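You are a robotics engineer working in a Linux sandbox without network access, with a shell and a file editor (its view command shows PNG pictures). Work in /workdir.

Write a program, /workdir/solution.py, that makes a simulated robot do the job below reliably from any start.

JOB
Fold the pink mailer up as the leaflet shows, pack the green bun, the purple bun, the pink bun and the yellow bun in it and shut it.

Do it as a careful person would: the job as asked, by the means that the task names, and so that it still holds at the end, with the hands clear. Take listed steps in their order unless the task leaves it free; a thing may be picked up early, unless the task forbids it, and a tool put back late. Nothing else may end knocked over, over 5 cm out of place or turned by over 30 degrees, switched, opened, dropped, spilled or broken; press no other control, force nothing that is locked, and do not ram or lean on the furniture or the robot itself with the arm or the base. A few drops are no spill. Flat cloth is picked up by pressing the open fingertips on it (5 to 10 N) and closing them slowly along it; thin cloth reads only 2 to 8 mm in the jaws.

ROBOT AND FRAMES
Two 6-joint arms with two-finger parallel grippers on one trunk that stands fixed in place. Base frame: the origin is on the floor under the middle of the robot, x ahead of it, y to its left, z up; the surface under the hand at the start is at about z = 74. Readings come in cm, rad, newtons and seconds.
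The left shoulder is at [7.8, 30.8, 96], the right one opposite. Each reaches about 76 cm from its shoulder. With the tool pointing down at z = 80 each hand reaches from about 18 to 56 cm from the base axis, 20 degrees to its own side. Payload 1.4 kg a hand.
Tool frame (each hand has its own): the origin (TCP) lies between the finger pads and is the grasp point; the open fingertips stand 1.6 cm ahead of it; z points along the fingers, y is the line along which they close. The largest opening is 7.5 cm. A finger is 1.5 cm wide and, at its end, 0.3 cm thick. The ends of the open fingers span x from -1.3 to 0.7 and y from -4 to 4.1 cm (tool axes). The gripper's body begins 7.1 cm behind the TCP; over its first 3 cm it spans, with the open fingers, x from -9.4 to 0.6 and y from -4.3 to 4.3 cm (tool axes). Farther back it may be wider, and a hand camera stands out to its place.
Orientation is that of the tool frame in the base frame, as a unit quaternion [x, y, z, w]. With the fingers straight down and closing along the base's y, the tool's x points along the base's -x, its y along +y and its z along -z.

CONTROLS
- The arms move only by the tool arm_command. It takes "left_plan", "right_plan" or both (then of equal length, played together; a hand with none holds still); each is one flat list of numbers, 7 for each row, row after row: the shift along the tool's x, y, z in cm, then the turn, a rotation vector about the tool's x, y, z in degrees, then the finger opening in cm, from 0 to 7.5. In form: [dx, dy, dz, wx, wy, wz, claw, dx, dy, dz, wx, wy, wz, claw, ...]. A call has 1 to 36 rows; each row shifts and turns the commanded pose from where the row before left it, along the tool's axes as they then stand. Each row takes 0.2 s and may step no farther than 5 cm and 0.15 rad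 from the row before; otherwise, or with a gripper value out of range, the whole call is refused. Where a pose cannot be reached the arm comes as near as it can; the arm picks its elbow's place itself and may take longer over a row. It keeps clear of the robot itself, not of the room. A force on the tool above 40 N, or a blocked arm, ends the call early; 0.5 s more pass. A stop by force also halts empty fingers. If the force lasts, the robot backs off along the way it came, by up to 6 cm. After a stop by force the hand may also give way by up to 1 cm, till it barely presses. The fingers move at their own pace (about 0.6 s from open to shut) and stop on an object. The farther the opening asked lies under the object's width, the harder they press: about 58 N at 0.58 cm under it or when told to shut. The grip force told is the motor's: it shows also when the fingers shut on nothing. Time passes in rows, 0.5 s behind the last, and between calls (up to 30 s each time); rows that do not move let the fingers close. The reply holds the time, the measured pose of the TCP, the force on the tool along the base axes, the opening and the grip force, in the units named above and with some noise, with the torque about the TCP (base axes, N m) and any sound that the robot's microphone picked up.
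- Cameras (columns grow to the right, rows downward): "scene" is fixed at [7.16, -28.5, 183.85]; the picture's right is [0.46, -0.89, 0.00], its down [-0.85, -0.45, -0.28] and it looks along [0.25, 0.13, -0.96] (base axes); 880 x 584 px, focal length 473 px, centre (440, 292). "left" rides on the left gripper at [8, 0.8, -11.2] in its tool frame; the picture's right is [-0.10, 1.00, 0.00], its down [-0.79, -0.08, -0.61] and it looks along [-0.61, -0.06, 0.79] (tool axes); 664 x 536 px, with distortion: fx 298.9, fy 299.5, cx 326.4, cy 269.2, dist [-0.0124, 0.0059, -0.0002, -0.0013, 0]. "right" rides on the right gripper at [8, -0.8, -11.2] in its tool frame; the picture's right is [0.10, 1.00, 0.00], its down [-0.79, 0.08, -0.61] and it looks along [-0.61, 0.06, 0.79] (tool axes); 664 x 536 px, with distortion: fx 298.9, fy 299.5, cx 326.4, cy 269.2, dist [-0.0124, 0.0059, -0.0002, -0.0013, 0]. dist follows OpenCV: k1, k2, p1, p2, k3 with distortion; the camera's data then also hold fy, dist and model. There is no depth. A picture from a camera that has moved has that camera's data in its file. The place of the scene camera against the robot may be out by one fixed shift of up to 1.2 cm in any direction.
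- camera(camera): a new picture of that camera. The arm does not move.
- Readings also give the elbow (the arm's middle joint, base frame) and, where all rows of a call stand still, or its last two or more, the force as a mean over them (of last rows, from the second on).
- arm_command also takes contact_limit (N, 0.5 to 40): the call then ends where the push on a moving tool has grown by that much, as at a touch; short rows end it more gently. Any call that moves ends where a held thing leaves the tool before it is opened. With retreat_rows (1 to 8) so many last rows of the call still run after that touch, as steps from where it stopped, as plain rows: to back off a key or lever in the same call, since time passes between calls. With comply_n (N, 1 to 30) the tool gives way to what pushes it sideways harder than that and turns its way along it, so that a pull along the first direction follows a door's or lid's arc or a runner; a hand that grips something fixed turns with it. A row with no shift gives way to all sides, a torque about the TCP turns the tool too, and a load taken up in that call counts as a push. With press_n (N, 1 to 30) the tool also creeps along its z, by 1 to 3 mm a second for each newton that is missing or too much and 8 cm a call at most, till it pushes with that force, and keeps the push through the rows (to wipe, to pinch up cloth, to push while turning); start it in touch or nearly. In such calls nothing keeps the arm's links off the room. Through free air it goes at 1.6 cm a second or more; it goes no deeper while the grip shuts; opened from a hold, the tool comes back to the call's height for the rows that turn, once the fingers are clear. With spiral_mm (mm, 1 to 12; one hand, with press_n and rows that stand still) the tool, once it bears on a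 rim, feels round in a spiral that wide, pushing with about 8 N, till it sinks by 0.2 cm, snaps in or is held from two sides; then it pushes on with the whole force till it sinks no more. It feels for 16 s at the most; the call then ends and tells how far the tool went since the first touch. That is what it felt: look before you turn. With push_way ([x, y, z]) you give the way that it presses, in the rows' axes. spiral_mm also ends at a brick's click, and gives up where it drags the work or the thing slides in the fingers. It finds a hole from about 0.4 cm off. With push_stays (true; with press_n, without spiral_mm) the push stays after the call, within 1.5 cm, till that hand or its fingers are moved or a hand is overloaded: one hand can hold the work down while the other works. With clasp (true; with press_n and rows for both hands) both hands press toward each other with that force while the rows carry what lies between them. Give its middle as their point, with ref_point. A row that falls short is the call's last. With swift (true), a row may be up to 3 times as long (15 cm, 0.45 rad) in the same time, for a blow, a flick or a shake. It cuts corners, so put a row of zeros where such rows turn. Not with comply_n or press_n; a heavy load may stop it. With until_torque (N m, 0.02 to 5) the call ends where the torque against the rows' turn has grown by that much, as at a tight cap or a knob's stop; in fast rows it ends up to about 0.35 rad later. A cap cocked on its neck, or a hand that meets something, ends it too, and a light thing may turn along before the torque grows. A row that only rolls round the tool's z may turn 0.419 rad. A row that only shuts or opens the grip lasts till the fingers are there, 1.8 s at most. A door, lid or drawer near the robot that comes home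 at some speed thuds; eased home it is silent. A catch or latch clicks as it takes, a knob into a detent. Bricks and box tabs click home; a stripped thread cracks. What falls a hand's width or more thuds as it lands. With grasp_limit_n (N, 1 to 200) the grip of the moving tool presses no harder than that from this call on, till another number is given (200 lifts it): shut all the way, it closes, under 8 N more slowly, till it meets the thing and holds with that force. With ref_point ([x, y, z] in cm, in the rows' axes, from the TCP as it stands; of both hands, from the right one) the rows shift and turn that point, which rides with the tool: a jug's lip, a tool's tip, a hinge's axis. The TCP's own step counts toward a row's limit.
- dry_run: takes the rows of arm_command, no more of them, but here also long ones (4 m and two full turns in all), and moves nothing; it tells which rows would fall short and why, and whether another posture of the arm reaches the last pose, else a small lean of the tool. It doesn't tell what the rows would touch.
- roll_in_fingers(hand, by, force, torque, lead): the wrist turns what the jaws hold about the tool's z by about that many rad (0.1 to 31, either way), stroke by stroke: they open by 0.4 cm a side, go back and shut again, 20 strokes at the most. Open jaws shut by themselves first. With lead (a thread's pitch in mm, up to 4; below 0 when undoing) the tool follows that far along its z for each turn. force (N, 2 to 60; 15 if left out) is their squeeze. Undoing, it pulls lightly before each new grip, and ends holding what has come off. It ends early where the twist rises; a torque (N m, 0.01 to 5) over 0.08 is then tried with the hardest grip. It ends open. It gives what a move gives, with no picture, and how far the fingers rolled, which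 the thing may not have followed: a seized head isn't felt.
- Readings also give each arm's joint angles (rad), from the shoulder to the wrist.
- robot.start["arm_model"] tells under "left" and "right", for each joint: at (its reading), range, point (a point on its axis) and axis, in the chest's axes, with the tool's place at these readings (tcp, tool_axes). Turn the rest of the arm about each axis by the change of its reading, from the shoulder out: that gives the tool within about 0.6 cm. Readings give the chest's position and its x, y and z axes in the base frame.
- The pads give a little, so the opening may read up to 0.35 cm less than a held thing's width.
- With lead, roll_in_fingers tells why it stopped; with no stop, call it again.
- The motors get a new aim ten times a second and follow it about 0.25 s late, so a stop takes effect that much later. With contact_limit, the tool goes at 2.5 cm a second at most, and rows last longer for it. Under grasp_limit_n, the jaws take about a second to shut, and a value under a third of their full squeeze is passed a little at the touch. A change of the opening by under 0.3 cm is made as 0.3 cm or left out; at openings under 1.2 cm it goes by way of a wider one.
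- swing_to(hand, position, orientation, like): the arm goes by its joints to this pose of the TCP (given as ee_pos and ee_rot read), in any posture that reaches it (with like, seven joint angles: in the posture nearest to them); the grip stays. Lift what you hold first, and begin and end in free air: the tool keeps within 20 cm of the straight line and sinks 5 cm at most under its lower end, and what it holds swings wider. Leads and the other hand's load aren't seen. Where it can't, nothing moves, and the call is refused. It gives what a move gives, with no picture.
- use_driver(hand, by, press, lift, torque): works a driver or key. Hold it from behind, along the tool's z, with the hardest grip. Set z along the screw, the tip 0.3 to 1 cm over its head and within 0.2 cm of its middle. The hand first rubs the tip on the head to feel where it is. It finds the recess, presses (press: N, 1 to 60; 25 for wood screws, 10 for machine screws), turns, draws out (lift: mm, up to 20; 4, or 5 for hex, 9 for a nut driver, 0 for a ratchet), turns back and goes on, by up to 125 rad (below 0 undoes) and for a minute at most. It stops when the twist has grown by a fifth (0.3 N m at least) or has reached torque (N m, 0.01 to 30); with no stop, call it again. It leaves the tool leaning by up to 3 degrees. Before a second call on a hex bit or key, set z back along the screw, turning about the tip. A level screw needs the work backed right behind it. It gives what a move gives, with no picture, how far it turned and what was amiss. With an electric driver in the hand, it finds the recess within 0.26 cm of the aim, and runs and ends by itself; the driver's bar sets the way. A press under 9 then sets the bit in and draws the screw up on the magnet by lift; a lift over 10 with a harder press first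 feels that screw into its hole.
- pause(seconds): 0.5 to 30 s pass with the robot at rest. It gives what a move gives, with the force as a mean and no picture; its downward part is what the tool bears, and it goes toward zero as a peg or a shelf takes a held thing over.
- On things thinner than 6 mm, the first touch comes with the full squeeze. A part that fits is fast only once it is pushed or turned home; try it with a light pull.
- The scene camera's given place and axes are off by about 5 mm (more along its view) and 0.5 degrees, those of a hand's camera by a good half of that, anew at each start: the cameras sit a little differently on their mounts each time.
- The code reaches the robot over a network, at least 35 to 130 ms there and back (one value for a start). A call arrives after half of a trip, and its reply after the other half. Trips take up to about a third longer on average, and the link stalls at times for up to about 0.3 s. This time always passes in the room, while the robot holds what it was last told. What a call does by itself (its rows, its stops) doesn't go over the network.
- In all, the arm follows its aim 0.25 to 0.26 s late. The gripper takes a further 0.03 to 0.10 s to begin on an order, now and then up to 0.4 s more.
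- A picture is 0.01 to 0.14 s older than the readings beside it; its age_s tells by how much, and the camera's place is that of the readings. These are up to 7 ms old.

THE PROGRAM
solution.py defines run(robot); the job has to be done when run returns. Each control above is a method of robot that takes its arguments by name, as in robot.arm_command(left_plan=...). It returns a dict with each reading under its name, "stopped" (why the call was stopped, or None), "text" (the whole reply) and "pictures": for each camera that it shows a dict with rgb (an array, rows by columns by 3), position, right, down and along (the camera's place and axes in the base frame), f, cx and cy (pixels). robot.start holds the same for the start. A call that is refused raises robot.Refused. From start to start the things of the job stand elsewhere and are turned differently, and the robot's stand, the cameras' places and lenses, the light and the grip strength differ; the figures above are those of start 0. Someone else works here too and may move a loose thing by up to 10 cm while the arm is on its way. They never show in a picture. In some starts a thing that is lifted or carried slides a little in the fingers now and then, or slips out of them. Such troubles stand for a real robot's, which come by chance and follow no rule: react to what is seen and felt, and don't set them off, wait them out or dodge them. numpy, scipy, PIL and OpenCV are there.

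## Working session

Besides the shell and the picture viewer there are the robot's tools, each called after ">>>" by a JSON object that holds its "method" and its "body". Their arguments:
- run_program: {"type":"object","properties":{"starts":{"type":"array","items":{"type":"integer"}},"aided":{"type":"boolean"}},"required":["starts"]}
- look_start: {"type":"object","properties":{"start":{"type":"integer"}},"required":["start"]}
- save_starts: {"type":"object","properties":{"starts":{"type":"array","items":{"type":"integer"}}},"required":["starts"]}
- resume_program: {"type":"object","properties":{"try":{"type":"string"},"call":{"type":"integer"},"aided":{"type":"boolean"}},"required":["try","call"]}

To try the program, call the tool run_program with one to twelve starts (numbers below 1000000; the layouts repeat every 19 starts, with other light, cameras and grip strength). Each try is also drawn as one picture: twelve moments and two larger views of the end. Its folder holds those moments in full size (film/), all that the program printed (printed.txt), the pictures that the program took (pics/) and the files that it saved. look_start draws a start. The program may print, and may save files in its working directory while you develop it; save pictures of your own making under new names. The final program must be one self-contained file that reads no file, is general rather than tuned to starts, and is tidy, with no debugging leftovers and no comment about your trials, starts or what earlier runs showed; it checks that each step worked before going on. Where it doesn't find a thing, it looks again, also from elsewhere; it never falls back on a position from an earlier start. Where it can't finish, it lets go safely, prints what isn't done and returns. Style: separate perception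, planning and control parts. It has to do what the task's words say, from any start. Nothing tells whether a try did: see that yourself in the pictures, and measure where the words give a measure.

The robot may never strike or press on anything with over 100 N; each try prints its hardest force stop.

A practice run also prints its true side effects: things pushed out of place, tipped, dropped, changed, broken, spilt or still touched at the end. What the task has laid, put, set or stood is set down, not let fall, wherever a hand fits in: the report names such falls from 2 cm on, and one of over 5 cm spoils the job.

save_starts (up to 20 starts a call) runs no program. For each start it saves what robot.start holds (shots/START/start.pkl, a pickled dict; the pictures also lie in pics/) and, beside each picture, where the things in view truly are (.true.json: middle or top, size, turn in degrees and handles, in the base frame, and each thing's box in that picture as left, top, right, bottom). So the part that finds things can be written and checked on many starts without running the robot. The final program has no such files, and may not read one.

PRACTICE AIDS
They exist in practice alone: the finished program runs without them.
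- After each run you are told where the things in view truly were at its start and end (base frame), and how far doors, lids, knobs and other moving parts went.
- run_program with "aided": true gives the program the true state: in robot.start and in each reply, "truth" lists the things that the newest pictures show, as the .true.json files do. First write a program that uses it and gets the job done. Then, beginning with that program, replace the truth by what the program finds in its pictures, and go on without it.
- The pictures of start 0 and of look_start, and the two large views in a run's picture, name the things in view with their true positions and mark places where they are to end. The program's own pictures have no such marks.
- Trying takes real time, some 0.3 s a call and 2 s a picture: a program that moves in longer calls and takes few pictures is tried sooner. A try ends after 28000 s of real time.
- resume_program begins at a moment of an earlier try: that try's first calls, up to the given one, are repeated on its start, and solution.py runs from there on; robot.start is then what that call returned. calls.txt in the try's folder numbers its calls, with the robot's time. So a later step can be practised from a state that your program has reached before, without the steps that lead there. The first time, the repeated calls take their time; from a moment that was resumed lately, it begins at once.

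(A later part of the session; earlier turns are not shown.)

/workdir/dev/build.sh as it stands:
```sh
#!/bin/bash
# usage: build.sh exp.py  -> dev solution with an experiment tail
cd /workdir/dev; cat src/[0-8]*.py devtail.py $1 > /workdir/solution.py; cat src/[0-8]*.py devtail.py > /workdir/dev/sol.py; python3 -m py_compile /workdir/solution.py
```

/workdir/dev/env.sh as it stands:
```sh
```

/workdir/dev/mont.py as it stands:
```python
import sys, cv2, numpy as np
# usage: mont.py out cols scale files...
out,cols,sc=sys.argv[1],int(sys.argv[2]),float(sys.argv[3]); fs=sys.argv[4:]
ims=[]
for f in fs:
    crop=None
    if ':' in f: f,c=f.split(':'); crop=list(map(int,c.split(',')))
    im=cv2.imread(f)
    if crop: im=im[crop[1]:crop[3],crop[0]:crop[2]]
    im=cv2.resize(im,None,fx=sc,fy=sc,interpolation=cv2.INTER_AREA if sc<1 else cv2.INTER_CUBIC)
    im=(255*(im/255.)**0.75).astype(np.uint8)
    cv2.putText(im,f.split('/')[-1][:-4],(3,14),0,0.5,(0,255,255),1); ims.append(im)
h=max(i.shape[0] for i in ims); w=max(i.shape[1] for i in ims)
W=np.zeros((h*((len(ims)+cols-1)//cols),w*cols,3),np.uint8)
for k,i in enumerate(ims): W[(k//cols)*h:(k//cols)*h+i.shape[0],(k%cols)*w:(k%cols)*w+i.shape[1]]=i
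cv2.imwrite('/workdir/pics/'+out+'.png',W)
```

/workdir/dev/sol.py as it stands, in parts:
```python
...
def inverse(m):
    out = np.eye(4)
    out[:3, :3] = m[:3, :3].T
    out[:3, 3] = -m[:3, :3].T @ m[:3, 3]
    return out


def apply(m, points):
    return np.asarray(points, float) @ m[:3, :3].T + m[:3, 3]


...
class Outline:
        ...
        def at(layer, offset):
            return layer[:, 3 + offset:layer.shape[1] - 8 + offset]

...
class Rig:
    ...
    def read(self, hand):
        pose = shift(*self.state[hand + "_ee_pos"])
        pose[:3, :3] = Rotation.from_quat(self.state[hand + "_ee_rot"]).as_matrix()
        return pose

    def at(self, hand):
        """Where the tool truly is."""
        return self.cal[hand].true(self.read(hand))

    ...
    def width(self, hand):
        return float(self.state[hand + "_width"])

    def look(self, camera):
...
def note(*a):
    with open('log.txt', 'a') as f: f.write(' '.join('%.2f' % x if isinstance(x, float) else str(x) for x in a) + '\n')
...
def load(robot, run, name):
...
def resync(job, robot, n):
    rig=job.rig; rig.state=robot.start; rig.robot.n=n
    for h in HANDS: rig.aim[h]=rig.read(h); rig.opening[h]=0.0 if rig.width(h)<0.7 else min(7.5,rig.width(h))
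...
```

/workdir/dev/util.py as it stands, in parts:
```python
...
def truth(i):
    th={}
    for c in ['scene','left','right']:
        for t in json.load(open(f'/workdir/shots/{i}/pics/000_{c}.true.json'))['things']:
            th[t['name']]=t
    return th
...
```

```bash
cd /workdir/dev; R=/workdir/runs/083_start43; sed -n '352,378p' $R/calls.txt | cut -c1-200; ls $R/film $R/pics | tr '\n' ' ' | cut -c1-2500; sed -n 95,192p src/38_planbuns.py; cat $R/printed.txt | head -20
```

```text
352 569.3 s camera
353 569.4 s camera
354 572.8 s arm_command
355 572.9 s camera
356 574.2 s arm_command
357 574.2 s camera
358 575.6 s arm_command
359 575.7 s camera
360 580.2 s arm_command
361 582.3 s arm_command
362 587.4 s arm_command
363 591.6 s arm_command
364 593.0 s arm_command
365 593.9 s arm_command
366 604.0 s arm_command
367 605.0 s arm_command
368 605.8 s arm_command
369 606.6 s arm_command
370 607.4 s arm_command
371 608.4 s arm_command
372 610.0 s arm_command
373 611.5 s arm_command
374 611.6 s camera
375 611.8 s camera
376 611.9 s camera
377 616.0 s arm_command
378 617.0 s arm_command
/workdir/runs/083_start43/film: 00_0s.png 01_51s.png 02_109s.png 03_178s.png 04_331s.png 05_463s.png 06_561s.png 07_646s.png 08_791s.png 09_918s.png 10_1012s.png 11_1086s.png  /workdir/runs/083_start43/pics: 000_left.json 000_left.png 000_right.json 000_right.png 000_scene.json 000_scene.png 001_left.json 001_left.png 002_right.json 002_right.png 003_scene.json 003_scene.png 006_scene.json 006_scene.png 011_left.json 011_left.png 012_right.json 012_right.png 014_left.json 014_left.png 015_right.json 015_right.png 018_left.json 018_left.png 019_right.json 019_right.png 021_left.json 021_left.png 022_right.json 022_right.png 025_left.json 025_left.png 026_right.json 026_right.png 028_left.json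 028_left.png 029_right.json 029_right.png 032_left.json 032_left.png 033_right.json 033_right.png 038_scene.json 038_scene.png 039_scene.json 039_scene.png 042_left.json 042_left.png 044_left.json 044_left.png 046_left.json 046_left.png 053_scene.json 053_scene.png 054_right.json 054_right.png 058_left.json 058_left.png 059_right.json 059_right.png 060_scene.json 060_scene.png 061_scene.json 061_scene.png 062_right.json 062_right.png 065_left.json 065_left.png 067_left.json 067_left.png 069_left.json 069_left.png 080_left.json 080_left.png 088_left.json 088_left.png 094_left.json 094_left.png 111_right.json 111_right.png 122_left.json 122_left.png 130_left.json 130_left.png 131_scene.json 131_scene.png 141_right.json 141_right.png 148_left.json 148_left.png 149_right.json 149_right.png 150_scene.json 150_scene.png 152_right.json 152_right.png 161_left.json 161_left.png 175_left.json 175_left.png 179_left.json 179_left.png 180_scene.json 180_scene.png 185_left.json 185_left.png 199_left.json 199_left.png 204_left.json 204_left.png 205_scene.json 205_scene.png 210_left.json 210_left.png 218_right.json 218_right.png 231_right.json 231_right.png 236_right.json 236_right.png 237_scene.json 237_scene.png 242_right.json 242_right.png 256_right.json 256_right.png 260_right.json 260_right.png 261_scene.json 261_scene.png 274_right.json 274_right.png 279_right.json 279_right.png 295_left.json 295_left.png 301_left.json 301_left.png 310_left.json 310_left.png 317_left.json 317_left.png 323_right.json 323_right.png 324_scene.json 324_scene.png 326_right.json 326_right.png 327_scene.json 327_scene.png 329_right.json 329_right.png 330_scene.json 330_scene.png 332_right.json 332_right.png 333_scene.json 333_scene.png 337_right.json 337_right.png 340_right.json 340_right.png 352_right

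def within_reach(world, hand, pose):
    """The pose, drawn toward the shoulder if the elbow would be all but straight."""
    inward = unit((arm_foot(hand)[:3, 3] - pose[:3, 3]) * (1, 1, 0))
    for by in np.arange(0, 2.1, 0.25):
        q = world.cal[hand].joints_for(shift(*by * inward) @ pose)
        if q is not None and q[2] > JOINT_LOW[2] + 0.08:
            break
    return shift(*by * inward) @ pose


def best_siding(world, pick, near):
    """A free place for a bun at the hand's side of the table, close to the tool's present pose."""
    others = [bun.pose[:2, 3] for bun in world.buns.values()] + [(0, 0)]
    card, best = cKDTree(world.mailer.dots()[:, :2]), (-99.0, None)
    for x, y, yaw in itertools.product((32, 38, 44, 50), (45, 49), range(-180, 180, 45)):
        spot = on_table(x, SIDE[pick.hand] * y, yaw)
        free = min(np.linalg.norm(others - spot[:2, 3], axis=1).min() - 9, card.query(spot[:2, 3])[0] - 5,
                   x - world.table_edge - 4, world.table_sides[pick.hand] - y - 4, 1.0)
        way = untwist(inverse(near) @ spot @ pick.leave)
        cost = 0.005 * np.linalg.norm(way[:3]) + 0.001 * np.linalg.norm(way[3:]) + 0.03 * (49 - y) + 0.05 * bool(yaw % 90)
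        if free - cost > best[0]:
            best = max(best, (min(free, pick.room(world, *in_and_out(spot @ pick.leave))) - cost, spot), key=lambda found: found[0])
    note("siding", pick.colour, "%.2f" % best[0], pose3(best[1]))  # DEV
    return Bun(best[1], pick.toppled)


def free_berths(world):
    taken = [min(BERTHS, key=lambda y: abs(y - bun.pose[1, 3])) for bun in world.packed.values()]
    return [y for y in BERTHS if y not in taken]


def sits_well(world, bun):
    """Does a bun stand upright at a free berth in the tray, clear of where the tuck goes in?"""
    (front, low, _), (_, high, _) = (f(bun.moved(inverse(world.mailer.pose)).dots(), axis=0) for f in (np.min, np.max))
    return world.mailer.holds(bun) and not bun.toppled and front > -4.0 and any(y - 3.4 < low and high < y + 3.4 for y in free_berths(world))


def best_berth(world, hand, following):
    """Where a bun enters the tray and where it is to stand, leaving room at the hand's own end for so many that follow."""
    free = free_berths(world)[::SIDE[hand]]
    berth, low, high = free[min(following, len(free) - 1)], -8.8, 8.8
    for bun in world.packed.values():
        if bun.pose[1, 3] < berth:
            low = max(low, bun.dots()[:, 1].max() + BUN / 2 + 0.45)
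        else:
            high = min(high, bun.dots()[:, 1].min() - BUN / 2 - 0.45)
    return np.clip((SIDE[hand] * BERTHS[0], berth), low, high) if low < high else np.full(2, (low + high) / 2)


def over_berth(hand, mailer, lean, y, up=0.0, ahead=0.0):
    """The tool with a bun that stands on its front edge, so that the wrist keeps off the lid. The camera is toward the hand's own end."""
    bun = Bun(mailer.pose @ shift(BUN_ROW - ahead, y, CARD + up))
    return bun.frame(-BUN_TILT) @ bun_grip(hand, lean, -90 * SIDE[hand])


def packing_poses(hand, mailer, lean, enter, berth):
    """The tool with a bun: low beside the tray, up and over its end wall, down in it, and at the berth."""
    s = SIDE[hand]
    stops = ((21 * s, 1.5, 1.0), (17 * s, 2.0, 1.0), (17 * s, 7.2, 1.0), (enter, 7.2, 1.0), (enter, 0.8, 0.0), (berth, 0.0, 0.0))
    return [over_berth(hand, mailer, lean, *stop) for stop in stops]


def plan_drag(world, bun):
    """For a bun that has fallen into the tray: a hand, its pose with the shut fingertips on the bun, and the way to a free berth."""
    tray = world.mailer.pose
    x, y, _ = apply(inverse(tray), bun.pose[:3, 3])
    berth = min(free_berths(world), key=lambda berth: abs(berth - y))
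    hand = "left" if y > 0 else "right"
    pose = place((x, y, CARD + bun.height), turn("y", -BUN_TILT) @ turn("z", -90 * SIDE[hand]) @ upright(hand), (-0.3, 0, TIP))
    return hand, tray @ pose, tray[:3, :3] @ ((0.2 if bun.toppled else BUN_ROW) - x, berth - y, 0)


def tray_lookout(hand, mailer):
    """From here the hand's camera sees all of the tray's floor."""
    return over_berth(hand, mailer, 0, 5 * SIDE[hand], 11.0, 0.0)


def close_lookout(world, bun):
    """A hand and its pose for a near look at this place."""
    hand = hand_for(bun.pose)
    poses = [on_table(*bun.pose[:2, 3], heading) @ bun_grip(hand, lean) @ shift(0, 0, -12)
             for lean in (0, 25) for heading in (0, 45, -45, 90, -90, 135, -135, 180)]
    return hand, world.best_pose(hand, [pose for pose in poses if world.seen_share(hand, pose, bun) == 1] or poses, 7.5, None)[1]


def lookouts(world, hints):
    """Hands and their poses for looking over all of the table. The places that are hinted at, also meanwhile, come first."""
    places = ((28, 26, 21, 0), (30, 46, 21, 0), (44, 24, 21, 14), (42, 44, 21, 14), (24, 8, 29, 20))
    waiting = [(hand, place((x, y * SIDE[hand], TABLE + z), upright(hand, 0, lean))) for x, y, z, lean in places for hand in HANDS]
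    waiting += [close_lookout(world, Bun(on_table(x, y * s, 0))) for x, y in ((20, 12), (20, 47), (23, 30)) for s in (1, -1)]
    visited = []
    while waiting:
        fresh = [bun for bun in hints if bun.apart_from(visited + world.standing()) and len(visited) < 6]
        visited += fresh[:1]
        yield close_lookout(world, fresh[0]) if fresh else waiting.pop(0)


could not clear the table: the arm was stopped: stopped in row 8 (left hand): the held thing left the tool; the commanded pose is now the measured one
could not pack the green bun: the arm was stopped: stopped in row 1 (left hand): the force on the tool passed its limit at 42 N (the readings are from after the stop); the commanded pose is now the measured one
could not pack the green bun: the arm was stopped: stopped in row 15 (left hand): the held thing left the tool; the commanded pose is now the measured one
```

```bash
cd /workdir/dev; R=/workdir/runs/083_start43; ls $R/pics | grep png | tr '\n' ' ' | cut -c1400-2400; ls $R | grep fit_3 | tr '\n' ' '; grep -h "see" $R/log.txt | grep -E "#(353|376|381)" | cut -c1-120; grep -hE "moved \[ *-?[0-9.]+ +-?[0-9.]+" ../runs/0{77,83}_*/log.txt | awk '{match($0,/moved \[[^]]*\]/); s=substr($0,RSTART+7,RLENGTH-8); n=split(s,a," "); d=sqrt(a[1]^2+a[2]^2); if(d>2.5) print FILENAME, $0}' | cut -c1-160
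```

```text
25_left.png 430_left.png 436_scene.png 437_right.png 440_left.png 441_right.png 442_scene.png 443_scene.png 444_right.png 445_left.png 448_left.png 449_scene.png 458_left.png 459_scene.png 466_right.png 476_right.png 479_right.png 481_right.png 486_right.png 496_right.png 500_right.png 502_right.png 504_right.png 515_right.png 518_left.png 521_left.png 523_left.png 534_left.png 537_right.png 539_right.png 541_right.png 553_right.png 556_right.png 558_right.png 560_right.png 570_right.png 574_left.png 580_right.png 593_right.png 597_right.png 598_scene.png 603_right.png 610_left.png 623_left.png 627_left.png 628_scene.png 632_left.png 640_left.png 641_scene.png 647_left.png 648_right.png 649_scene.png 658_left.png 660_left.png 662_left.png 664_left.png 666_left.png 668_left.png 670_left.png 672_left.png 674_left.png 676_left.png 678_left.png 680_left.png 682_left.png 684_left.png 686_left.png 688_left.png 690_left.png 692_left.png 694_left.png 696_left.png 698_left.png 706_left.png 707_r
fit_300_right.jpg fit_320_right.jpg fit_320_scene.jpg fit_322_right.jpg fit_329_left.jpg fit_346_left.jpg fit_346_scene.jpg fit_353_left.jpg fit_353_right.jpg fit_353_scene.jpg fit_376_right.jpg fit_376_scene.jpg fit_381_left.jpg fit_381_right.jpg fit_381_scene.jpg fit_397_right.jpg fit_397_scene.jpg t569 #353 see lrs 32.52 -0.42 0.4 moved [-0.07 -0.21 -0.35] share 0.63/665 f=89 b=89 lfe=90 lbe=90 lo=90 lt=90 li=90 rfe
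t611 #376 see sr 32.90 -8.58 0.3 moved [ 0.33 -8.16 -0.08] share 0.62/548 f=89 b=89 lfe=90 lbe=90 lo=90 lt=90 li=90 rfe=
t617 #381 see lrs 32.86 -8.51 0.6 moved [-0.04  0.07  0.33] share 0.61/675 f=89 b=89 lfe=90 lbe=90 lo=90 lt=90 li=90 rfe
- t132 #91 see ls 31.60 -7.42 20.3 moved [-3.5  -0.93 12.39] share 0.74/234 b=50 rbe=36 | (33.5 -8.2 21) bw=50.0 rbe=44.9
- t868 #537 see lrs 30.76 12.02 4.9 moved [ 0.    2.62 -0.09] share 0.62/655 f=89 b=89 l=22 t=69 lfe=90 lbe=90 lw=91 lo=90 lt=90 li=90 rfe=90 rbe=90 rw=90 ro=90
- t881 #545 see sl 35.43 11.89 19.7 moved [ 2.54 -0.14  7.55] share 0.62/369 f=89 b=89 l=23 t=69 lfe=90 lbe=90 lw=90 lo=90 lt=90 li=90 rfe=90 rbe=90 rw=91 ro=90
- t896 #556 see sl 38.01 12.39 27.4 moved [ 2.64 -0.29  8.17] share 0.60/273 f=89 b=89 l=36 t=65 lfe=90 lbe=90 lw=91 lo=90 lt=90 li=90 rfe=90 rbe=90 rw=90 ro=90
- t905 #564 see rs 40.45 13.56 37.2 moved [ 2.64 -0.18  9.67] share 0.56/255 f=89 b=89 l=37 t=72 lfe=90 lbe=90 lw=88 lo=90 lt=90 li=90 rfe=90 rbe=90 rw=92 ro=90
- t911 #569 see sl 43.07 16.66 45.8 moved [3.96 0.88 8.57] share 0.69/249 f=89 b=89 l=36 t=65 lfe=90 lbe=90 lw=91 lo=90 lt=90 li=90 rfe=90 rbe=90 rw=92 ro=90 rt
- t103 #86 see lrs 32.62 -8.22 -3.0 moved [-1.38 -8.22 -3.  ] share 0.85/482  | (34.8 -8.5 -3) 
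- t223 #184 see lrs 34.04 -2.83 -13.8 moved [  0.04  -2.83 -13.78] share 0.84/547  | (34.4 -1.8 -14) 
- t521 #320 see s 39.75 11.94 -18.9 moved [  0.54  10.32 -18.56] share 0.15/275 f=66 b=91 lfe=88 lbe=92 lo=42 rfe=91 rbe=88 ro=49 rt=44 ri=9 | (34.4 10.3 -3 til
- t527 #323 see s 38.10 11.66 -12.8 moved [ -1.11  10.04 -12.51] share 0.20/252 f=69 b=68 lfe=88 lbe=92 lo=36 rfe=91 rbe=88 ro=87 rt=93 ri=94 | (34.2 10.3 -3) b
- t533 #326 see s 38.48 12.47 -11.4 moved [ -0.74  10.85 -11.07] share 0.20/232 f=56 b=68 lfe=88 lbe=92 lo=36 rfe=91 rbe=86 ro=49 rt=18 ri=3 | (34.2 10.3 -3) bw
- t539 #329 see s 38.52 12.67 -11.7 moved [ -0.7   11.05 -11.32] share 0.21/286 f=69 b=69 lfe=88 lbe=92 lo=36 rfe=90 rbe=87 ro=50 rt=19 ri=4 | (34.2 10.3 -3) bw
- t544 #332 see s 37.29 11.75 -6.7 moved [-1.93 10.12 -6.33] share 0.33/319 f=83 b=63 lfe=89 lbe=91 lo=33 rfe=90 rbe=89 ro=51 rt=23 ri=7 | (34.2 10.3 -3) bw=72.
- t549 #335 see s 37.31 11.22 -5.2 moved [-1.9   9.59 -4.91] share 0.36/321 f=86 b=61 lfe=89 lbe=92 lo=33 rfe=91 rbe=88 ro=44 rt=22 ri=7 | (34.2 10.3 -3) bw=72.
- t555 #338 see s 37.28 11.11 -4.9 moved [-1.93  9.48 -4.6 ] share 0.37/322 f=88 b=60 lfe=89 lbe=92 lo=33 rfe=90 rbe=89 ro=43 rt=22 ri=7 | (34.2 10.3 -3) bw=72.
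- t560 #341 see s 37.36 11.39 -6.2 moved [-1.86  9.76 -5.92] share 0.35/322 f=85 b=61 lfe=89 lbe=91 lo=33 rfe=89 rbe=88 ro=54 rt=13 ri=12 | (34.2 10.3 -3) bw=72
- t611 #376 see sr 32.90 -8.58 0.3 moved [ 0.33 -8.16 -0.08] share 0.62/548 f=89 b=89 lfe=90 lbe=90 lo=90 lt=90 li=90 rfe=90 rbe=90 ro=90 rt=90 ri=90 | (33.1 -8
- t101 #79 see lrs 33.24 -6.50 -3.0 moved [-0.76 -6.5  -2.96] share 0.84/379  | (34.4 -7.5 -3) 
```

```bash
cd /workdir/dev; . ./env.sh; grep checkpoint ../runs/083_start43/log.txt | cut -c1-70; cat > x_a.py <<'E'
@guarded
def run(robot):
    job=load(robot,'083_start43','lock_left_end'); resync(job,robot,362); rig=job.rig
    def tell(tag):
        rig.look('left'); rig.look('scene')
        b=rig.robot.truth['green bun']; m=rig.robot.truth['pink mailer']
        note(tag,'read',rig.read('left')[:3,3],'at',rig.at('left')[:3,3],'bun',b['centre'],b['tilt'],'in tool',apply(inverse(rig.at('left')),b['centre']),'box',m['centre'],m['yaw'], rig.width('left'))
    tell('362')
    note(rig.cal['left'].x)
E
./build.sh x_a.py
```

```text
== checkpoint find_mailer call 33 t 31.80 (39.1 -12.3 14) 
== checkpoint clear_table call 69 t 88.00 (39.1 -12.3 14) 
== checkpoint back call 102 t 166.40 (36.9 1.2 0) bw=78.7 fw=1.1 l=-1.
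== checkpoint raise_front_and_back_walls call 124 t 214.80 (37.2 -0.2 
== checkpoint fold_left_back_ear_in call 152 t 255.10 (37.6 0.6 0) bw=
== checkpoint fold_left_front_ear_in call 175 t 287.20 (38.4 0.3 -4) b
== checkpoint fold_right_back_ear_in call 205 t 330.60 (37.6 0.1 -1) b
== checkpoint fold_right_front_ear_in call 228 t 363.10 (39.5 0.2 0) b
== checkpoint raise_right_end call 240 t 385.90 (40.6 0.3 1) bw=68.8 f
== checkpoint raise_left_end call 260 t 419.60 (40.8 -1.7 -1) bw=69.6 
== checkpoint held_right call 298 t 470.90 (39.5 2.1 -4) fw=87.6 lbe=9
== checkpoint lock_right_end call 320 t 514.70 (39.9 2.6 -3) lfe=90.2 
== checkpoint held_left call 327 t 525.40 (35.0 -7.7 -6) bw=90.8 fw=88
== checkpoint lock_left_end call 346 t 560.50 (34.9 -7.9 -6) bw=89.4 f
== checkpoint pack_green_bun call 474 t 787.40 (32.8 -8.2 1) bw=89.3 f
== checkpoint pack_purple_bun call 492 t 821.50 (32.7 -8.2 1) lfe=89.4
== checkpoint pack_pink_bun call 510 t 850.80 (32.3 -8.1 2) lfe=89.4 l
== checkpoint pack_yellow_bun call 527 t 881.30 (32.0 -8.1 3) lfe=89.4
== checkpoint fold_right_wing call 553 t 917.80 (34.3 0.5 -2) bw=89.1 
== checkpoint fold_left_wing call 583 t 961.00 (34.3 0.3 5) bw=89.2 fw
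== checkpoint fold_tuck call 596 t 995.30 (35.0 -10.4 -21) bw=89.7 fw=
== checkpoint shut_lid call 662 t 1080.20 (30.1 14.3 7) bw=91.2 fw=89.
```

>>> {"method": "resume_program", "body": {"try": "083_start43", "call": 362, "aided": true}}

```text
start 43: the program ran to its end; ended at 588 s after 2 calls; force stops 0; side effects: bun pod is still touched; picture: runs/084_start43/film.png
truly, at the start (base frame, cm): pink mailer middle [39.1, -12.3, 74.1], turned -76.0 degrees; green bun middle [47.1, 12.8, 76.0], turned -119.0 degrees; pink mailer inside top [39.5, -12.2, 74.3], turned -76.0 degrees; purple bun middle [62.0, 20.3, 76.0], turned -139.0 degrees; pink bun middle [34.3, -45.2, 76.0], turned 13.0 degrees; yellow bun middle [45.3, -49.1, 76.0], turned 125.0 degrees; pink mailer right front ear middle [34.9, -28.6, 74.1], turned to -0.0 degrees (shut 90.0, open 0.0); pink mailer front wall middle [31.1, -14.3, 74.1], turned to 0.0 degrees (shut 90.0, open 0.0); pink mailer right outer wall middle [43.1, -27.8, 74.1], turned to -0.0 degrees (shut 90.0, open 0.0); pink mailer right wall top middle [43.9, -31.1, 74.1], turned to -0.0 degrees (shut 90.0, open 0.0); pink mailer right inner wall middle [44.8, -34.4, 74.1], turned to -0.0 degrees (shut 90.0, open 0.0); pink mailer right back ear middle [50.7, -24.5, 74.1], turned to 0.0 degrees (shut 90.0, open 0.0); pink mailer back wall middle [47.2, -10.2, 74.1], turned to -0.0 degrees (shut 90.0, open 0.0); pink mailer left front ear middle [27.6, 0.0, 74.1], turned to -0.0 degrees (shut 90.0, open 0.0); pink mailer right lid wing middle [58.5, -21.8, 74.1], turned to 0.0 degrees (shut 90.0, open 0.0); pink mailer left outer wall middle [35.2, 3.3, 74.1], turned to -0.0 degrees (shut 90.0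, open 0.0)
truly, at the end (base frame, cm): pink mailer middle [32.9, -0.1, 74.1], turned -90.0 degrees; green bun middle [32.9, 20.7, 76.6], turned -180.0 degrees; pink mailer inside top [33.3, -0.1, 74.3], turned -90.0 degrees; purple bun middle [32.6, 45.3, 76.0], turned -135.0 degrees; pink bun middle [34.1, -46.0, 76.0], turned 8.0 degrees; yellow bun middle [45.3, -49.1, 76.0], turned 125.0 degrees; pink mailer left outer wall middle [32.8, 12.8, 77.3], turned to 89.6 degrees (shut 90.0, open 0.0); pink mailer left wall top middle [32.8, 12.5, 80.5], turned to 87.5 degrees (shut 90.0, open 0.0); pink mailer left inner wall middle [32.8, 12.1, 77.4], turned to 91.8 degrees (shut 90.0, open 0.0); pink mailer left lid wing middle [38.0, 14.0, 85.4], turned to 1.2 degrees (shut 90.0, open 0.0); pink mailer front wall middle [27.7, -0.1, 77.3], turned to 89.4 degrees (shut 90.0, open 0.0); pink mailer back wall middle [38.0, 0.0, 77.3], turned to 89.5 degrees (shut 90.0, open 0.0); pink mailer lid middle [38.1, 0.0, 85.4], turned to -0.1 degrees (shut 90.0, open 0.0); pink mailer right lid wing middle [38.2, -14.0, 85.4], turned to -0.4 degrees (shut 90.0, open 0.0); pink mailer tuck flap middle [38.2, 0.0, 93.2], turned to -0.0 degrees (shut 90.0, open 0.0); pink mailer right wall top middle [32.9, -12.6, 80.4], turned to 93.8 degrees (shut 90.0, open 0.0)
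truly, parts that move: pink mailer right front ear turns from 90 (shut) to 0 (open) degrees: -0 at the start, -1.2 to 152.9 on the way, 89.4 at the end; pink mailer front wall turns from 90 (shut) to 0 (open) degrees: 0 at the start, 0 to 137.9 on the way, 89.4 at the end; pink mailer right outer wall turns from 90 (shut) to 0 (open) degrees: -0 at the start, -0 to 90.4 on the way, 89.6 at the end; pink mailer right wall top turns from 90 (shut) to 0 (open) degrees: -0 at the start, -0 to 98.7 on the way, 93.8 at the end; pink mailer right inner wall turns from 90 (shut) to 0 (open) degrees: -0 at the start, -0 to 111.2 on the way, 85.5 at the end; pink mailer right back ear turns from 90 (shut) to 0 (open) degrees: 0 at the start, -11.3 to 157 on the way, 89.4 at the end; pink mailer back wall turns from 90 (shut) to 0 (open) degrees: -0 at the start, -0 to 138.8 on the way, 89.5 at the end; pink mailer left front ear turns from 90 (shut) to 0 (open) degrees: -0 at the start, -11.2 to 153.3 on the way, 89.4 at the end
```

```bash
cd /workdir/dev; cat ../runs/084_start43/log.txt; ls ../runs/084_start43/pics; python3 mont.py m 2 1.0 $(ls ../runs/084_start43/pics/*left.png | tail -1) $(ls ../runs/084_start43/pics/*scene.png | tail -1):200,100,680,500; sed -n 1,94p src/38_planbuns.py
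```

```text
362 read [32.14 20.34 80.36] at [31.56 20.82 79.68] bun [32.9, 20.7, 76.6] 16 in tool [-0.14  0.38  3.34] box [32.9, -0.1, 74.1] -90.00 4.78
[-0.4   0.27  0.22  1.98 -1.96  2.22  0.46 -0.05 -0.29  0.19 -0.6   0.4  -0.42 -0.08  0.32  0.39 -0.07  0.1   0.43  0.76]
409_left.json
409_left.png
410_scene.json
410_scene.png
# ======================================================================== planning: the buns

BERTHS, BUN_ROW, BUN_TILT = (8.15, 2.72, -2.72, -8.15), 1.3, 17.0
PACK_LEANS, TABLE_LEANS = (0, 10, 20, 30), (0, 10, 20, -10, 30, -20, 40, -30, 48, 54, 58)


def hand_for(pose):
    return "left" if pose[1, 3] > 0 else "right"


def in_the_way(bun):
    """Is a bun where the mailer and the hands will be while it is folded?"""
    return abs(bun.pose[1, 3]) < 41 and bun.pose[0, 3] < 62


def bun_grip(hand, lean, heading=0, tilt=0):
    """The tool in a bun's level frame: from above, and leaning back toward its camera. A flat reach holds with the very tips."""
    attitude = turn("z", heading) @ turn("x", tilt) @ upright(hand, 0, lean)
    return place((0, 0, 2.75 if abs(lean) > 30 else 3.0), attitude, (-0.3, 0, 0.5 + max(lean - 40, 0) / 25))


class Pick:
    """A way to take a bun. Fingers that come a little askew or tilted square it up as they shut."""
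    FLOP, opening, in_tray = 22.0, 7.5, False

    def __init__(self, bun, colour, hand, lean, heading, righting=False, higher=0.0):
        self.colour, self.hand, self.lean = colour, hand, lean
        held = inverse(bun.frame()) @ bun.pose @ shift(0, 0, higher) @ bun_grip(hand, lean, heading)
        self.toppled = bun.toppled - 90 * righting
        self.leave = Bun(np.eye(4), self.toppled).frame(self.FLOP * righting) @ held

    def room(self, world, *poses):
        return min(1.0, *(world.hand_score(self.hand, world.mailer, pose, self.opening, without=[self.colour]) for pose in poses))


class TablePick(Pick):
    """Its poses, for a look and for the grip, are in the bun's level frame."""

    def __init__(self, world, colour, lean, heading, skew, righting):
        bun = world.buns[colour]
        super().__init__(bun, colour, hand_for(bun.pose), lean, heading, righting)
        self.grip = bun_grip(self.hand, lean, heading + skew)
        back = turn("z", heading + skew) @ shift(-0.36 * max(lean - 25, 0), 0, 0)
        self.look = back @ bun_grip(self.hand, min(lean, 25)) @ shift(0, 0, -7)
        hidden = [1 - world.seen_share(self.hand, bun.pose @ pose, bun) for pose in (self.look, self.grip)]
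        self.score = self.room(world, *in_and_out(bun.pose @ self.grip)) - 0.4 * hidden[0] - 0.15 * hidden[1]


class TrayPick(Pick):
    """For a bun that has fallen into the tray: the fingers close across the tray. Its pose for the grip is in the base frame."""
    opening, in_tray = 6.4, True
    BACKS = finger_backs(opening)

    def __init__(self, world, colour, hand, lean, tilt, aside, follow):
        """The hand is turned with the bun by the share `follow` of its skew."""
        bun, tray, end = world.buns[colour], world.mailer.pose, SIDE[hand]
        local = bun.moved(inverse(tray))
        skew, higher = (yaw_of(local.pose) + 45) % 90 - 45, bun.height - BUN_HEIGHT
        super().__init__(bun, colour, hand, lean, skew - 90 * end - yaw_of(local.pose), higher=higher)
        grip = shift(*local.pose[:3, 3] + (aside, 0, higher)) @ bun_grip(hand, lean, follow * skew - 90 * end, end * tilt)
        self.grip, backs, (x, y, z) = tray @ grip, apply(grip, self.BACKS), apply(inverse(grip), local.dots()).T
        off_bun = self.opening / 2 + PAD - np.abs(y[(z < TIP + 0.5) & (x < 1.2) & (x > z - 3.6)]).max()
        off_walls = HALF_DEPTH - np.abs(backs[backs[:, 2] < WALL, 0]).max()
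        self.score = min(self.room(world, *in_and_out(self.grip)), 0.2 + 2 * off_bun, 0.9 + off_walls)
        self.score -= 0.006 * lean + 0.006 * abs(tilt) + 0.012 * abs(skew) * (1 - follow)


def in_and_out(pose):
    return pose, pose @ shift(0, 0, -7)


def best_pick(world, colour, leans, headings=(0, 90, -90, 180), righting=False):
    best = None
    for skew, lean, heading in itertools.product((0, 12, -12, 24, -24), leans, headings):
        cost = 0.004 * abs(lean) + 0.0002 * abs(heading) + 0.015 * abs(skew)
        if best is None or 1.0 - cost > best.score:
            pick = TablePick(world, colour, lean, heading, skew, righting)
            pick.score -= cost
            best = pick if best is None or pick.score > best.score else best
    return best


def tidying_pick(world, colour):
    """The best way to move a bun aside; if it lies toppled on the table, one that turns it back by a quarter on the way."""
    if world.mailer.holds(world.buns[colour]):
        ways = itertools.product(HANDS, (0, 15), (0, 6, 12, 18), np.arange(-0.6, 0.7, 0.2), (0, 0.3, 0.6, 1))
        return max((TrayPick(world, colour, *way) for way in ways), key=lambda pick: pick.score)
    if world.buns[colour].toppled:
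        for leans, heading in (((-20, -28, -12), 0), ((48, 42, 54), 180)):
            pick = best_pick(world, colour, leans, [heading], righting=True)
            if pick.score > 0.1:
                return pick
    return best_pick(world, colour, TABLE_LEANS)
```

View /workdir/pics/m.png

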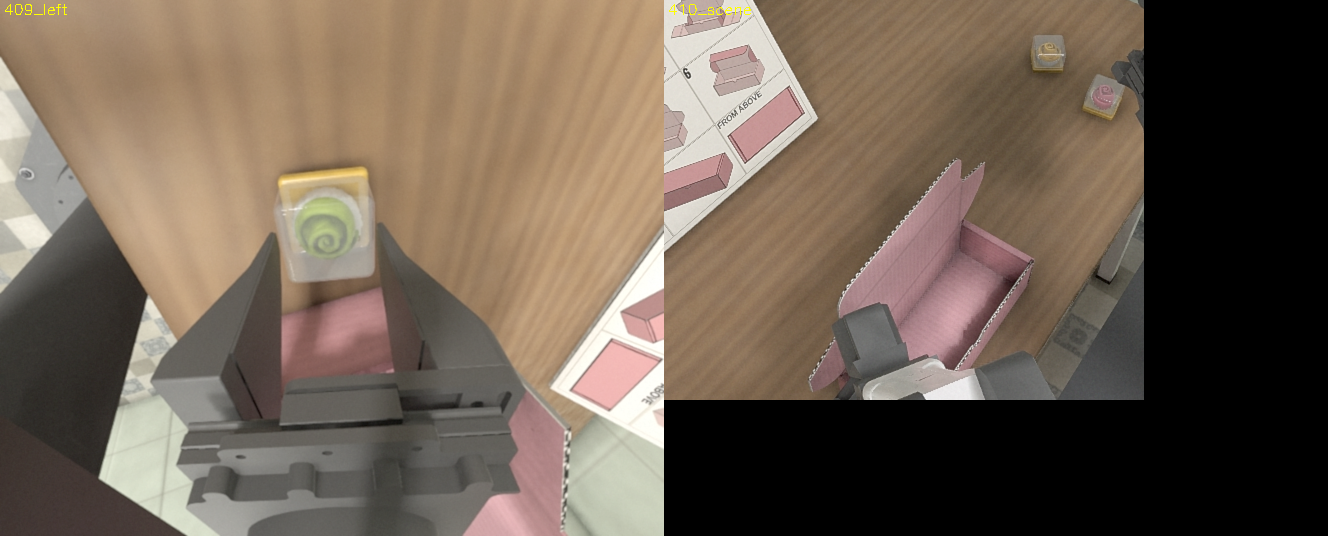

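```bash
cd /workdir/runs; for d in 077_* 083_*; do echo -n "$d: "; grep -hE " (hold|table|poked) " $d/log.txt | sed -E 's/t[0-9]+ #[0-9]+ //; s/ p [-0-9. ]+ e / e /; s/ r [-0-9. ]+ F/ F/; s/\| \([^)]*\)//' | tr '\n' ';' | cut -c1-230; echo; done; for d in 083_*; do echo -n "$d: "; awk '/^## pack/{p=1} p&&/ bun \[/{l=$0} /checkpoint pack/{match(l,/in box.*/); printf "%s; ", substr(l,RSTART+7,RLENGTH)}' $d/log.txt; echo; done
```

```text
077_start19: ## clear the table 0;## clear the table 1;hold -0.04 l e -0.05 0.02 0.67 F 1 0 12  ;table -0.03 r e 0.03 -0.29 0.47 F -1 1 19  ;poked r e 0.20 -0.41 -0.34 F -0 0 -1  ;hold -0.00 l e -0.07 -0.11 0.66 F -1 0 11  ;table -0.01 r e 0.0

077_start20: ## clear the table 0;hold 0.06 r e -0.09 -0.03 0.69 F 1 -0 13  ;table 0.03 l e -0.02 0.13 0.53 F 2 -1 11  ;poked l e -0.22 1.51 -0.49 F 1 4 1  lbe=34.1;

077_start21: ## clear the table 0;hold -0.11 l e -0.03 0.14 0.60 F -3 3 12  ;table -0.03 r e -0.06 -0.15 0.47 F 2 -1 16  ;poked r e -0.08 -1.24 -0.13 F -0 -4 1  rbe=39.6;

077_start22: ## clear the table 0;hold -0.06 l e -0.00 -0.01 0.65 F -5 0 14  ;table -0.12 r e -0.03 -0.03 0.38 F 1 -1 26  ;poked r e -0.20 -1.39 -0.37 F 1 -5 1  rbe=36.5;

077_start23: ## clear the table 0;hold -0.06 l e -0.06 0.01 0.63 F -0 1 15  ;table -0.03 r e -0.06 0.00 0.47 F 0 -1 14  ;poked r e -0.25 -1.48 -0.34 F 0 -4 0  rbe=36.5;

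077_start24: ## clear the table 0;hold 0.05 r e -0.09 -0.04 0.67 F 0 0 11  ;table -0.11 l e -0.02 0.19 0.39 F -1 1 8  ;poked l e -0.21 1.42 -0.28 F -0 4 1  lbe=36.8;

077_start25: ## clear the table 0;hold 0.11 l e 0.02 0.04 0.68 F -1 0 11  ;table -0.15 r e -0.05 -0.13 0.35 F 1 -2 13  ;poked r e 0.04 -0.48 -0.26 F 0 -0 -1  rbe=10.1;

077_start27: ## clear the table 0;hold 0.01 r e 0.10 0.03 0.67 F 3 -1 16  ;hold 0.11 r e -0.05 0.08 0.65 F 1 -0 15  ;table -0.13 l e 0.07 -0.00 0.37 F -1 -0 10  ;poked l e -0.13 1.46 -0.44 F -0 5 0  lbe=34.6;

077_start29: ## clear the table 0;## clear the table 1;## clear the table 2;## clear the table 3;## clear the table 4;## clear the table 5;

077_start30: ## clear the table 0;hold 0.03 r e -0.12 0.01 0.66 F -0 1 15  ;table -0.13 l e -0.04 0.18 0.37 F -0 1 9  ;poked l e -0.21 1.48 -0.36 F 1 4 0  lbe=36.4;

077_start32: ## clear the table 0;hold -0.02 r e -0.06 -0.16 0.64 F -1 1 13  ;table -0.13 l e 0.11 -0.08 0.37 F -0 2 15  ;poked l e -0.11 1.45 -0.36 F 0 5 1  lbe=36.4;

077_start33: ## clear the table 0;## clear the table 1;## clear the table 2;## clear the table 3;## clear the table 4;hold 0.06 r e 0.10 0.03 0.67 F -0 -2 12  ;hold 0.02 l e 0.34 0.11 0.66 F 3 1 10  ;table -0.02 r e -0.16 -0.15 0.48 F -1 -1 12

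083_start26: ## clear the table 0;## clear the table 1;hold 0.08 r e -0.11 0.02 0.68 F 1 -0 14  ;hold -0.07 l e -0.05 -0.03 0.65 F -4 0 12  ;table -0.01 r e -0.15 -0.05 0.49 F 0 -0 15  ;poked r e -0.32 -1.32 -0.33 F 0 -4 1  rbe=36.2;

083_start28: ## clear the table 0;hold 0.02 l e -0.11 0.00 0.66 F 2 -0 12  ;table -0.11 r e 0.01 -0.20 0.39 F 1 -2 17  ;poked r e -0.16 -1.59 -0.58 F 1 -5 1  rbe=32.8;

083_start31: ## clear the table 0;## clear the table 1;hold 0.06 r e -0.01 0.10 0.67 F 0 -1 13  ;table -0.07 l e -0.10 0.10 0.43 F 1 1 19  ;poked l e -0.04 0.09 -0.07 F 0 -0 -1  lbe=0.8;hold 0.09 r e 0.05 0.10 0.68 F 3 1 12  ;hold 0.03 r e 0.1

083_start34: ## clear the table 0;hold 0.05 r e -0.07 -0.06 0.66 F 1 -1 16  ;table -0.12 l e -0.15 0.10 0.38 F 1 2 16  ;poked l e -0.20 0.56 -0.41 F 0 2 -0  lbe=9.9;

083_start35: ## clear the table 0;hold -0.04 r e 0.10 -0.05 0.63 F -4 -1 11  ;table -0.04 l e 0.16 -0.10 0.46 F 1 -1 14  ;poked l e -0.04 1.32 -0.30 F 0 4 1  lbe=37.5;

083_start36: ## clear the table 0;hold 0.06 l e 0.02 -0.09 0.69 F 3 1 11  ;table -0.14 r e 0.10 0.11 0.36 F 0 -2 12  ;poked r e -0.03 -1.66 -0.57 F 2 -4 1  rbe=31.9;

083_start37: ## clear the table 0;hold 0.02 r e 0.05 0.11 0.65 F -1 -1 12  ;table -0.07 l e -0.22 0.05 0.43 F 1 -0 16  ;poked l e -0.28 1.51 -0.69 F 1 6 1  lbe=31.4;

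083_start42: ## clear the table 0;hold -0.04 l e -0.04 -0.27 0.64 F -1 0 15  ;table -0.11 r e -0.05 -0.06 0.39 F 1 -0 12  ;poked r e -0.21 -1.44 -0.32 F 1 -4 1  rbe=36.9;

083_start43: ## clear the table 0;## clear the table 1;hold 0.05 r e -0.12 -0.02 0.65 F 0 -0 11  ;table -0.15 l e -0.02 0.31 0.35 F -1 1 8  ;poked l e -0.25 1.49 -0.40 F 0 4 1  lbe=34.4;

083_start46: ## clear the table 0;hold 0.02 r e -0.18 0.06 0.66 F 0 0 17  ;hold -0.08 l e 0.08 -0.06 0.66 F 1 0 12  ;table -0.01 r e -0.09 0.02 0.49 F -1 -1 14  ;poked r e -0.17 -1.31 -0.41 F 0 -4 1  rbe=34.0;

083_start48: ## clear the table 0;hold -0.02 l e -0.19 0.01 0.65 F -3 1 16  ;table -0.04 r e 0.02 0.06 0.46 F -0 -1 10  ;poked r e -0.17 -1.44 -0.47 F 1 -5 1  rbe=33.9;

083_start52: ## clear the table 0;hold 0.02 r e -0.19 0.39 0.65 F 2 2 18  ;hold -0.00 l e 0.05 -0.02 0.65 F 4 -2 13  ;table -0.02 r e -0.06 0.11 0.48 F -0 -1 13  ;poked r e -0.24 -1.22 -0.20 F 1 -4 1  rbe=37.9;

083_start26: [1.25 2.88 2.3 ] yaw -1 tilt 0; [0.94 8.18 2.3 ] yaw -1 tilt 0; [ 1.3 -2.7  2.3] yaw 0 tilt 0; [ 0.86 -8.12  2.3 ] yaw 1 tilt 0; 
083_start28: [0.9 2.9 2.3] yaw 0 tilt 0; [0.8 7.9 2.3] yaw 1 tilt 0; [ 0.7 -3.   2.3] yaw -1 tilt 0; [ 0.9 -8.3  2.3] yaw 0 tilt 0; 
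083_start31: [0.7 3.  2.3] yaw -1 tilt 0; [0.8 8.3 2.3] yaw -1 tilt 0; [ 0.8 -3.2  2.3] yaw -2 tilt 0; [ 0.9 -8.4  2.3] yaw -1 tilt 0; 
083_start34: [0.8 2.6 2.3] yaw 0 tilt 0; [0.86 8.22 2.3 ] yaw 1 tilt 0; [ 0.9 -3.   2.3] yaw 1 tilt 0; [ 0.9 -8.2  2.3] yaw 0 tilt 0; 
083_start35: 
083_start36: [1.15 3.12 2.3 ] yaw -2 tilt 0; [0.95 8.62 2.3 ] yaw -1 tilt 0; [ 0.75 -2.89  2.3 ] yaw 0 tilt 0; [ 0.74 -8.19  2.3 ] yaw 0 tilt 0; 
083_start37: [0.91 2.73 2.3 ] yaw 0 tilt 0; [0.86 7.92 2.3 ] yaw 0 tilt 0; [ 0.66 -3.19  2.3 ] yaw 0 tilt 0; [ 0.84 -7.99  2.3 ] yaw 0 tilt 0; 
083_start42: [0.9 2.9 2.3] yaw -1 tilt 0; [1.2 8.  2.3] yaw -1 tilt 0; [ 0.85 -2.92  2.3 ] yaw -1 tilt 0; [ 0.86 -8.12  2.3 ] yaw 1 tilt 0; 
083_start43: [0.94 2.48 2.3 ] yaw 2 tilt 0; [0.95 8.48 2.3 ] yaw -1 tilt 0; [ 0.99 -3.04  2.3 ] yaw 1 tilt 0; [ 0.97 -8.16  2.3 ] yaw 1 tilt 0; 
083_start46: [0.85 2.72 2.3 ] yaw 1 tilt 0; [0.96 7.92 2.3 ] yaw 0 tilt 0; [ 0.95 -2.88  2.3 ] yaw 1 tilt 0; [ 1.14 -7.98  2.3 ] yaw 1 tilt 0; 
083_start48: [1.2 3.1 2.3] yaw -2 tilt 0; [1.33 7.68 2.3 ] yaw -2 tilt 0; [ 1.3 -3.   2.3] yaw 1 tilt 0; [ 0.94 -8.18  2.3 ] yaw 1 tilt 0; 
083_start52: [0.7 2.6 2.3] yaw 0 tilt 0; [0.8 8.3 2.3] yaw 0 tilt 0; [ 0.95 -3.12  2.3 ] yaw 1 tilt 0; [ 0.95 -8.52  2.3 ] yaw 1 tilt 0; 
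```

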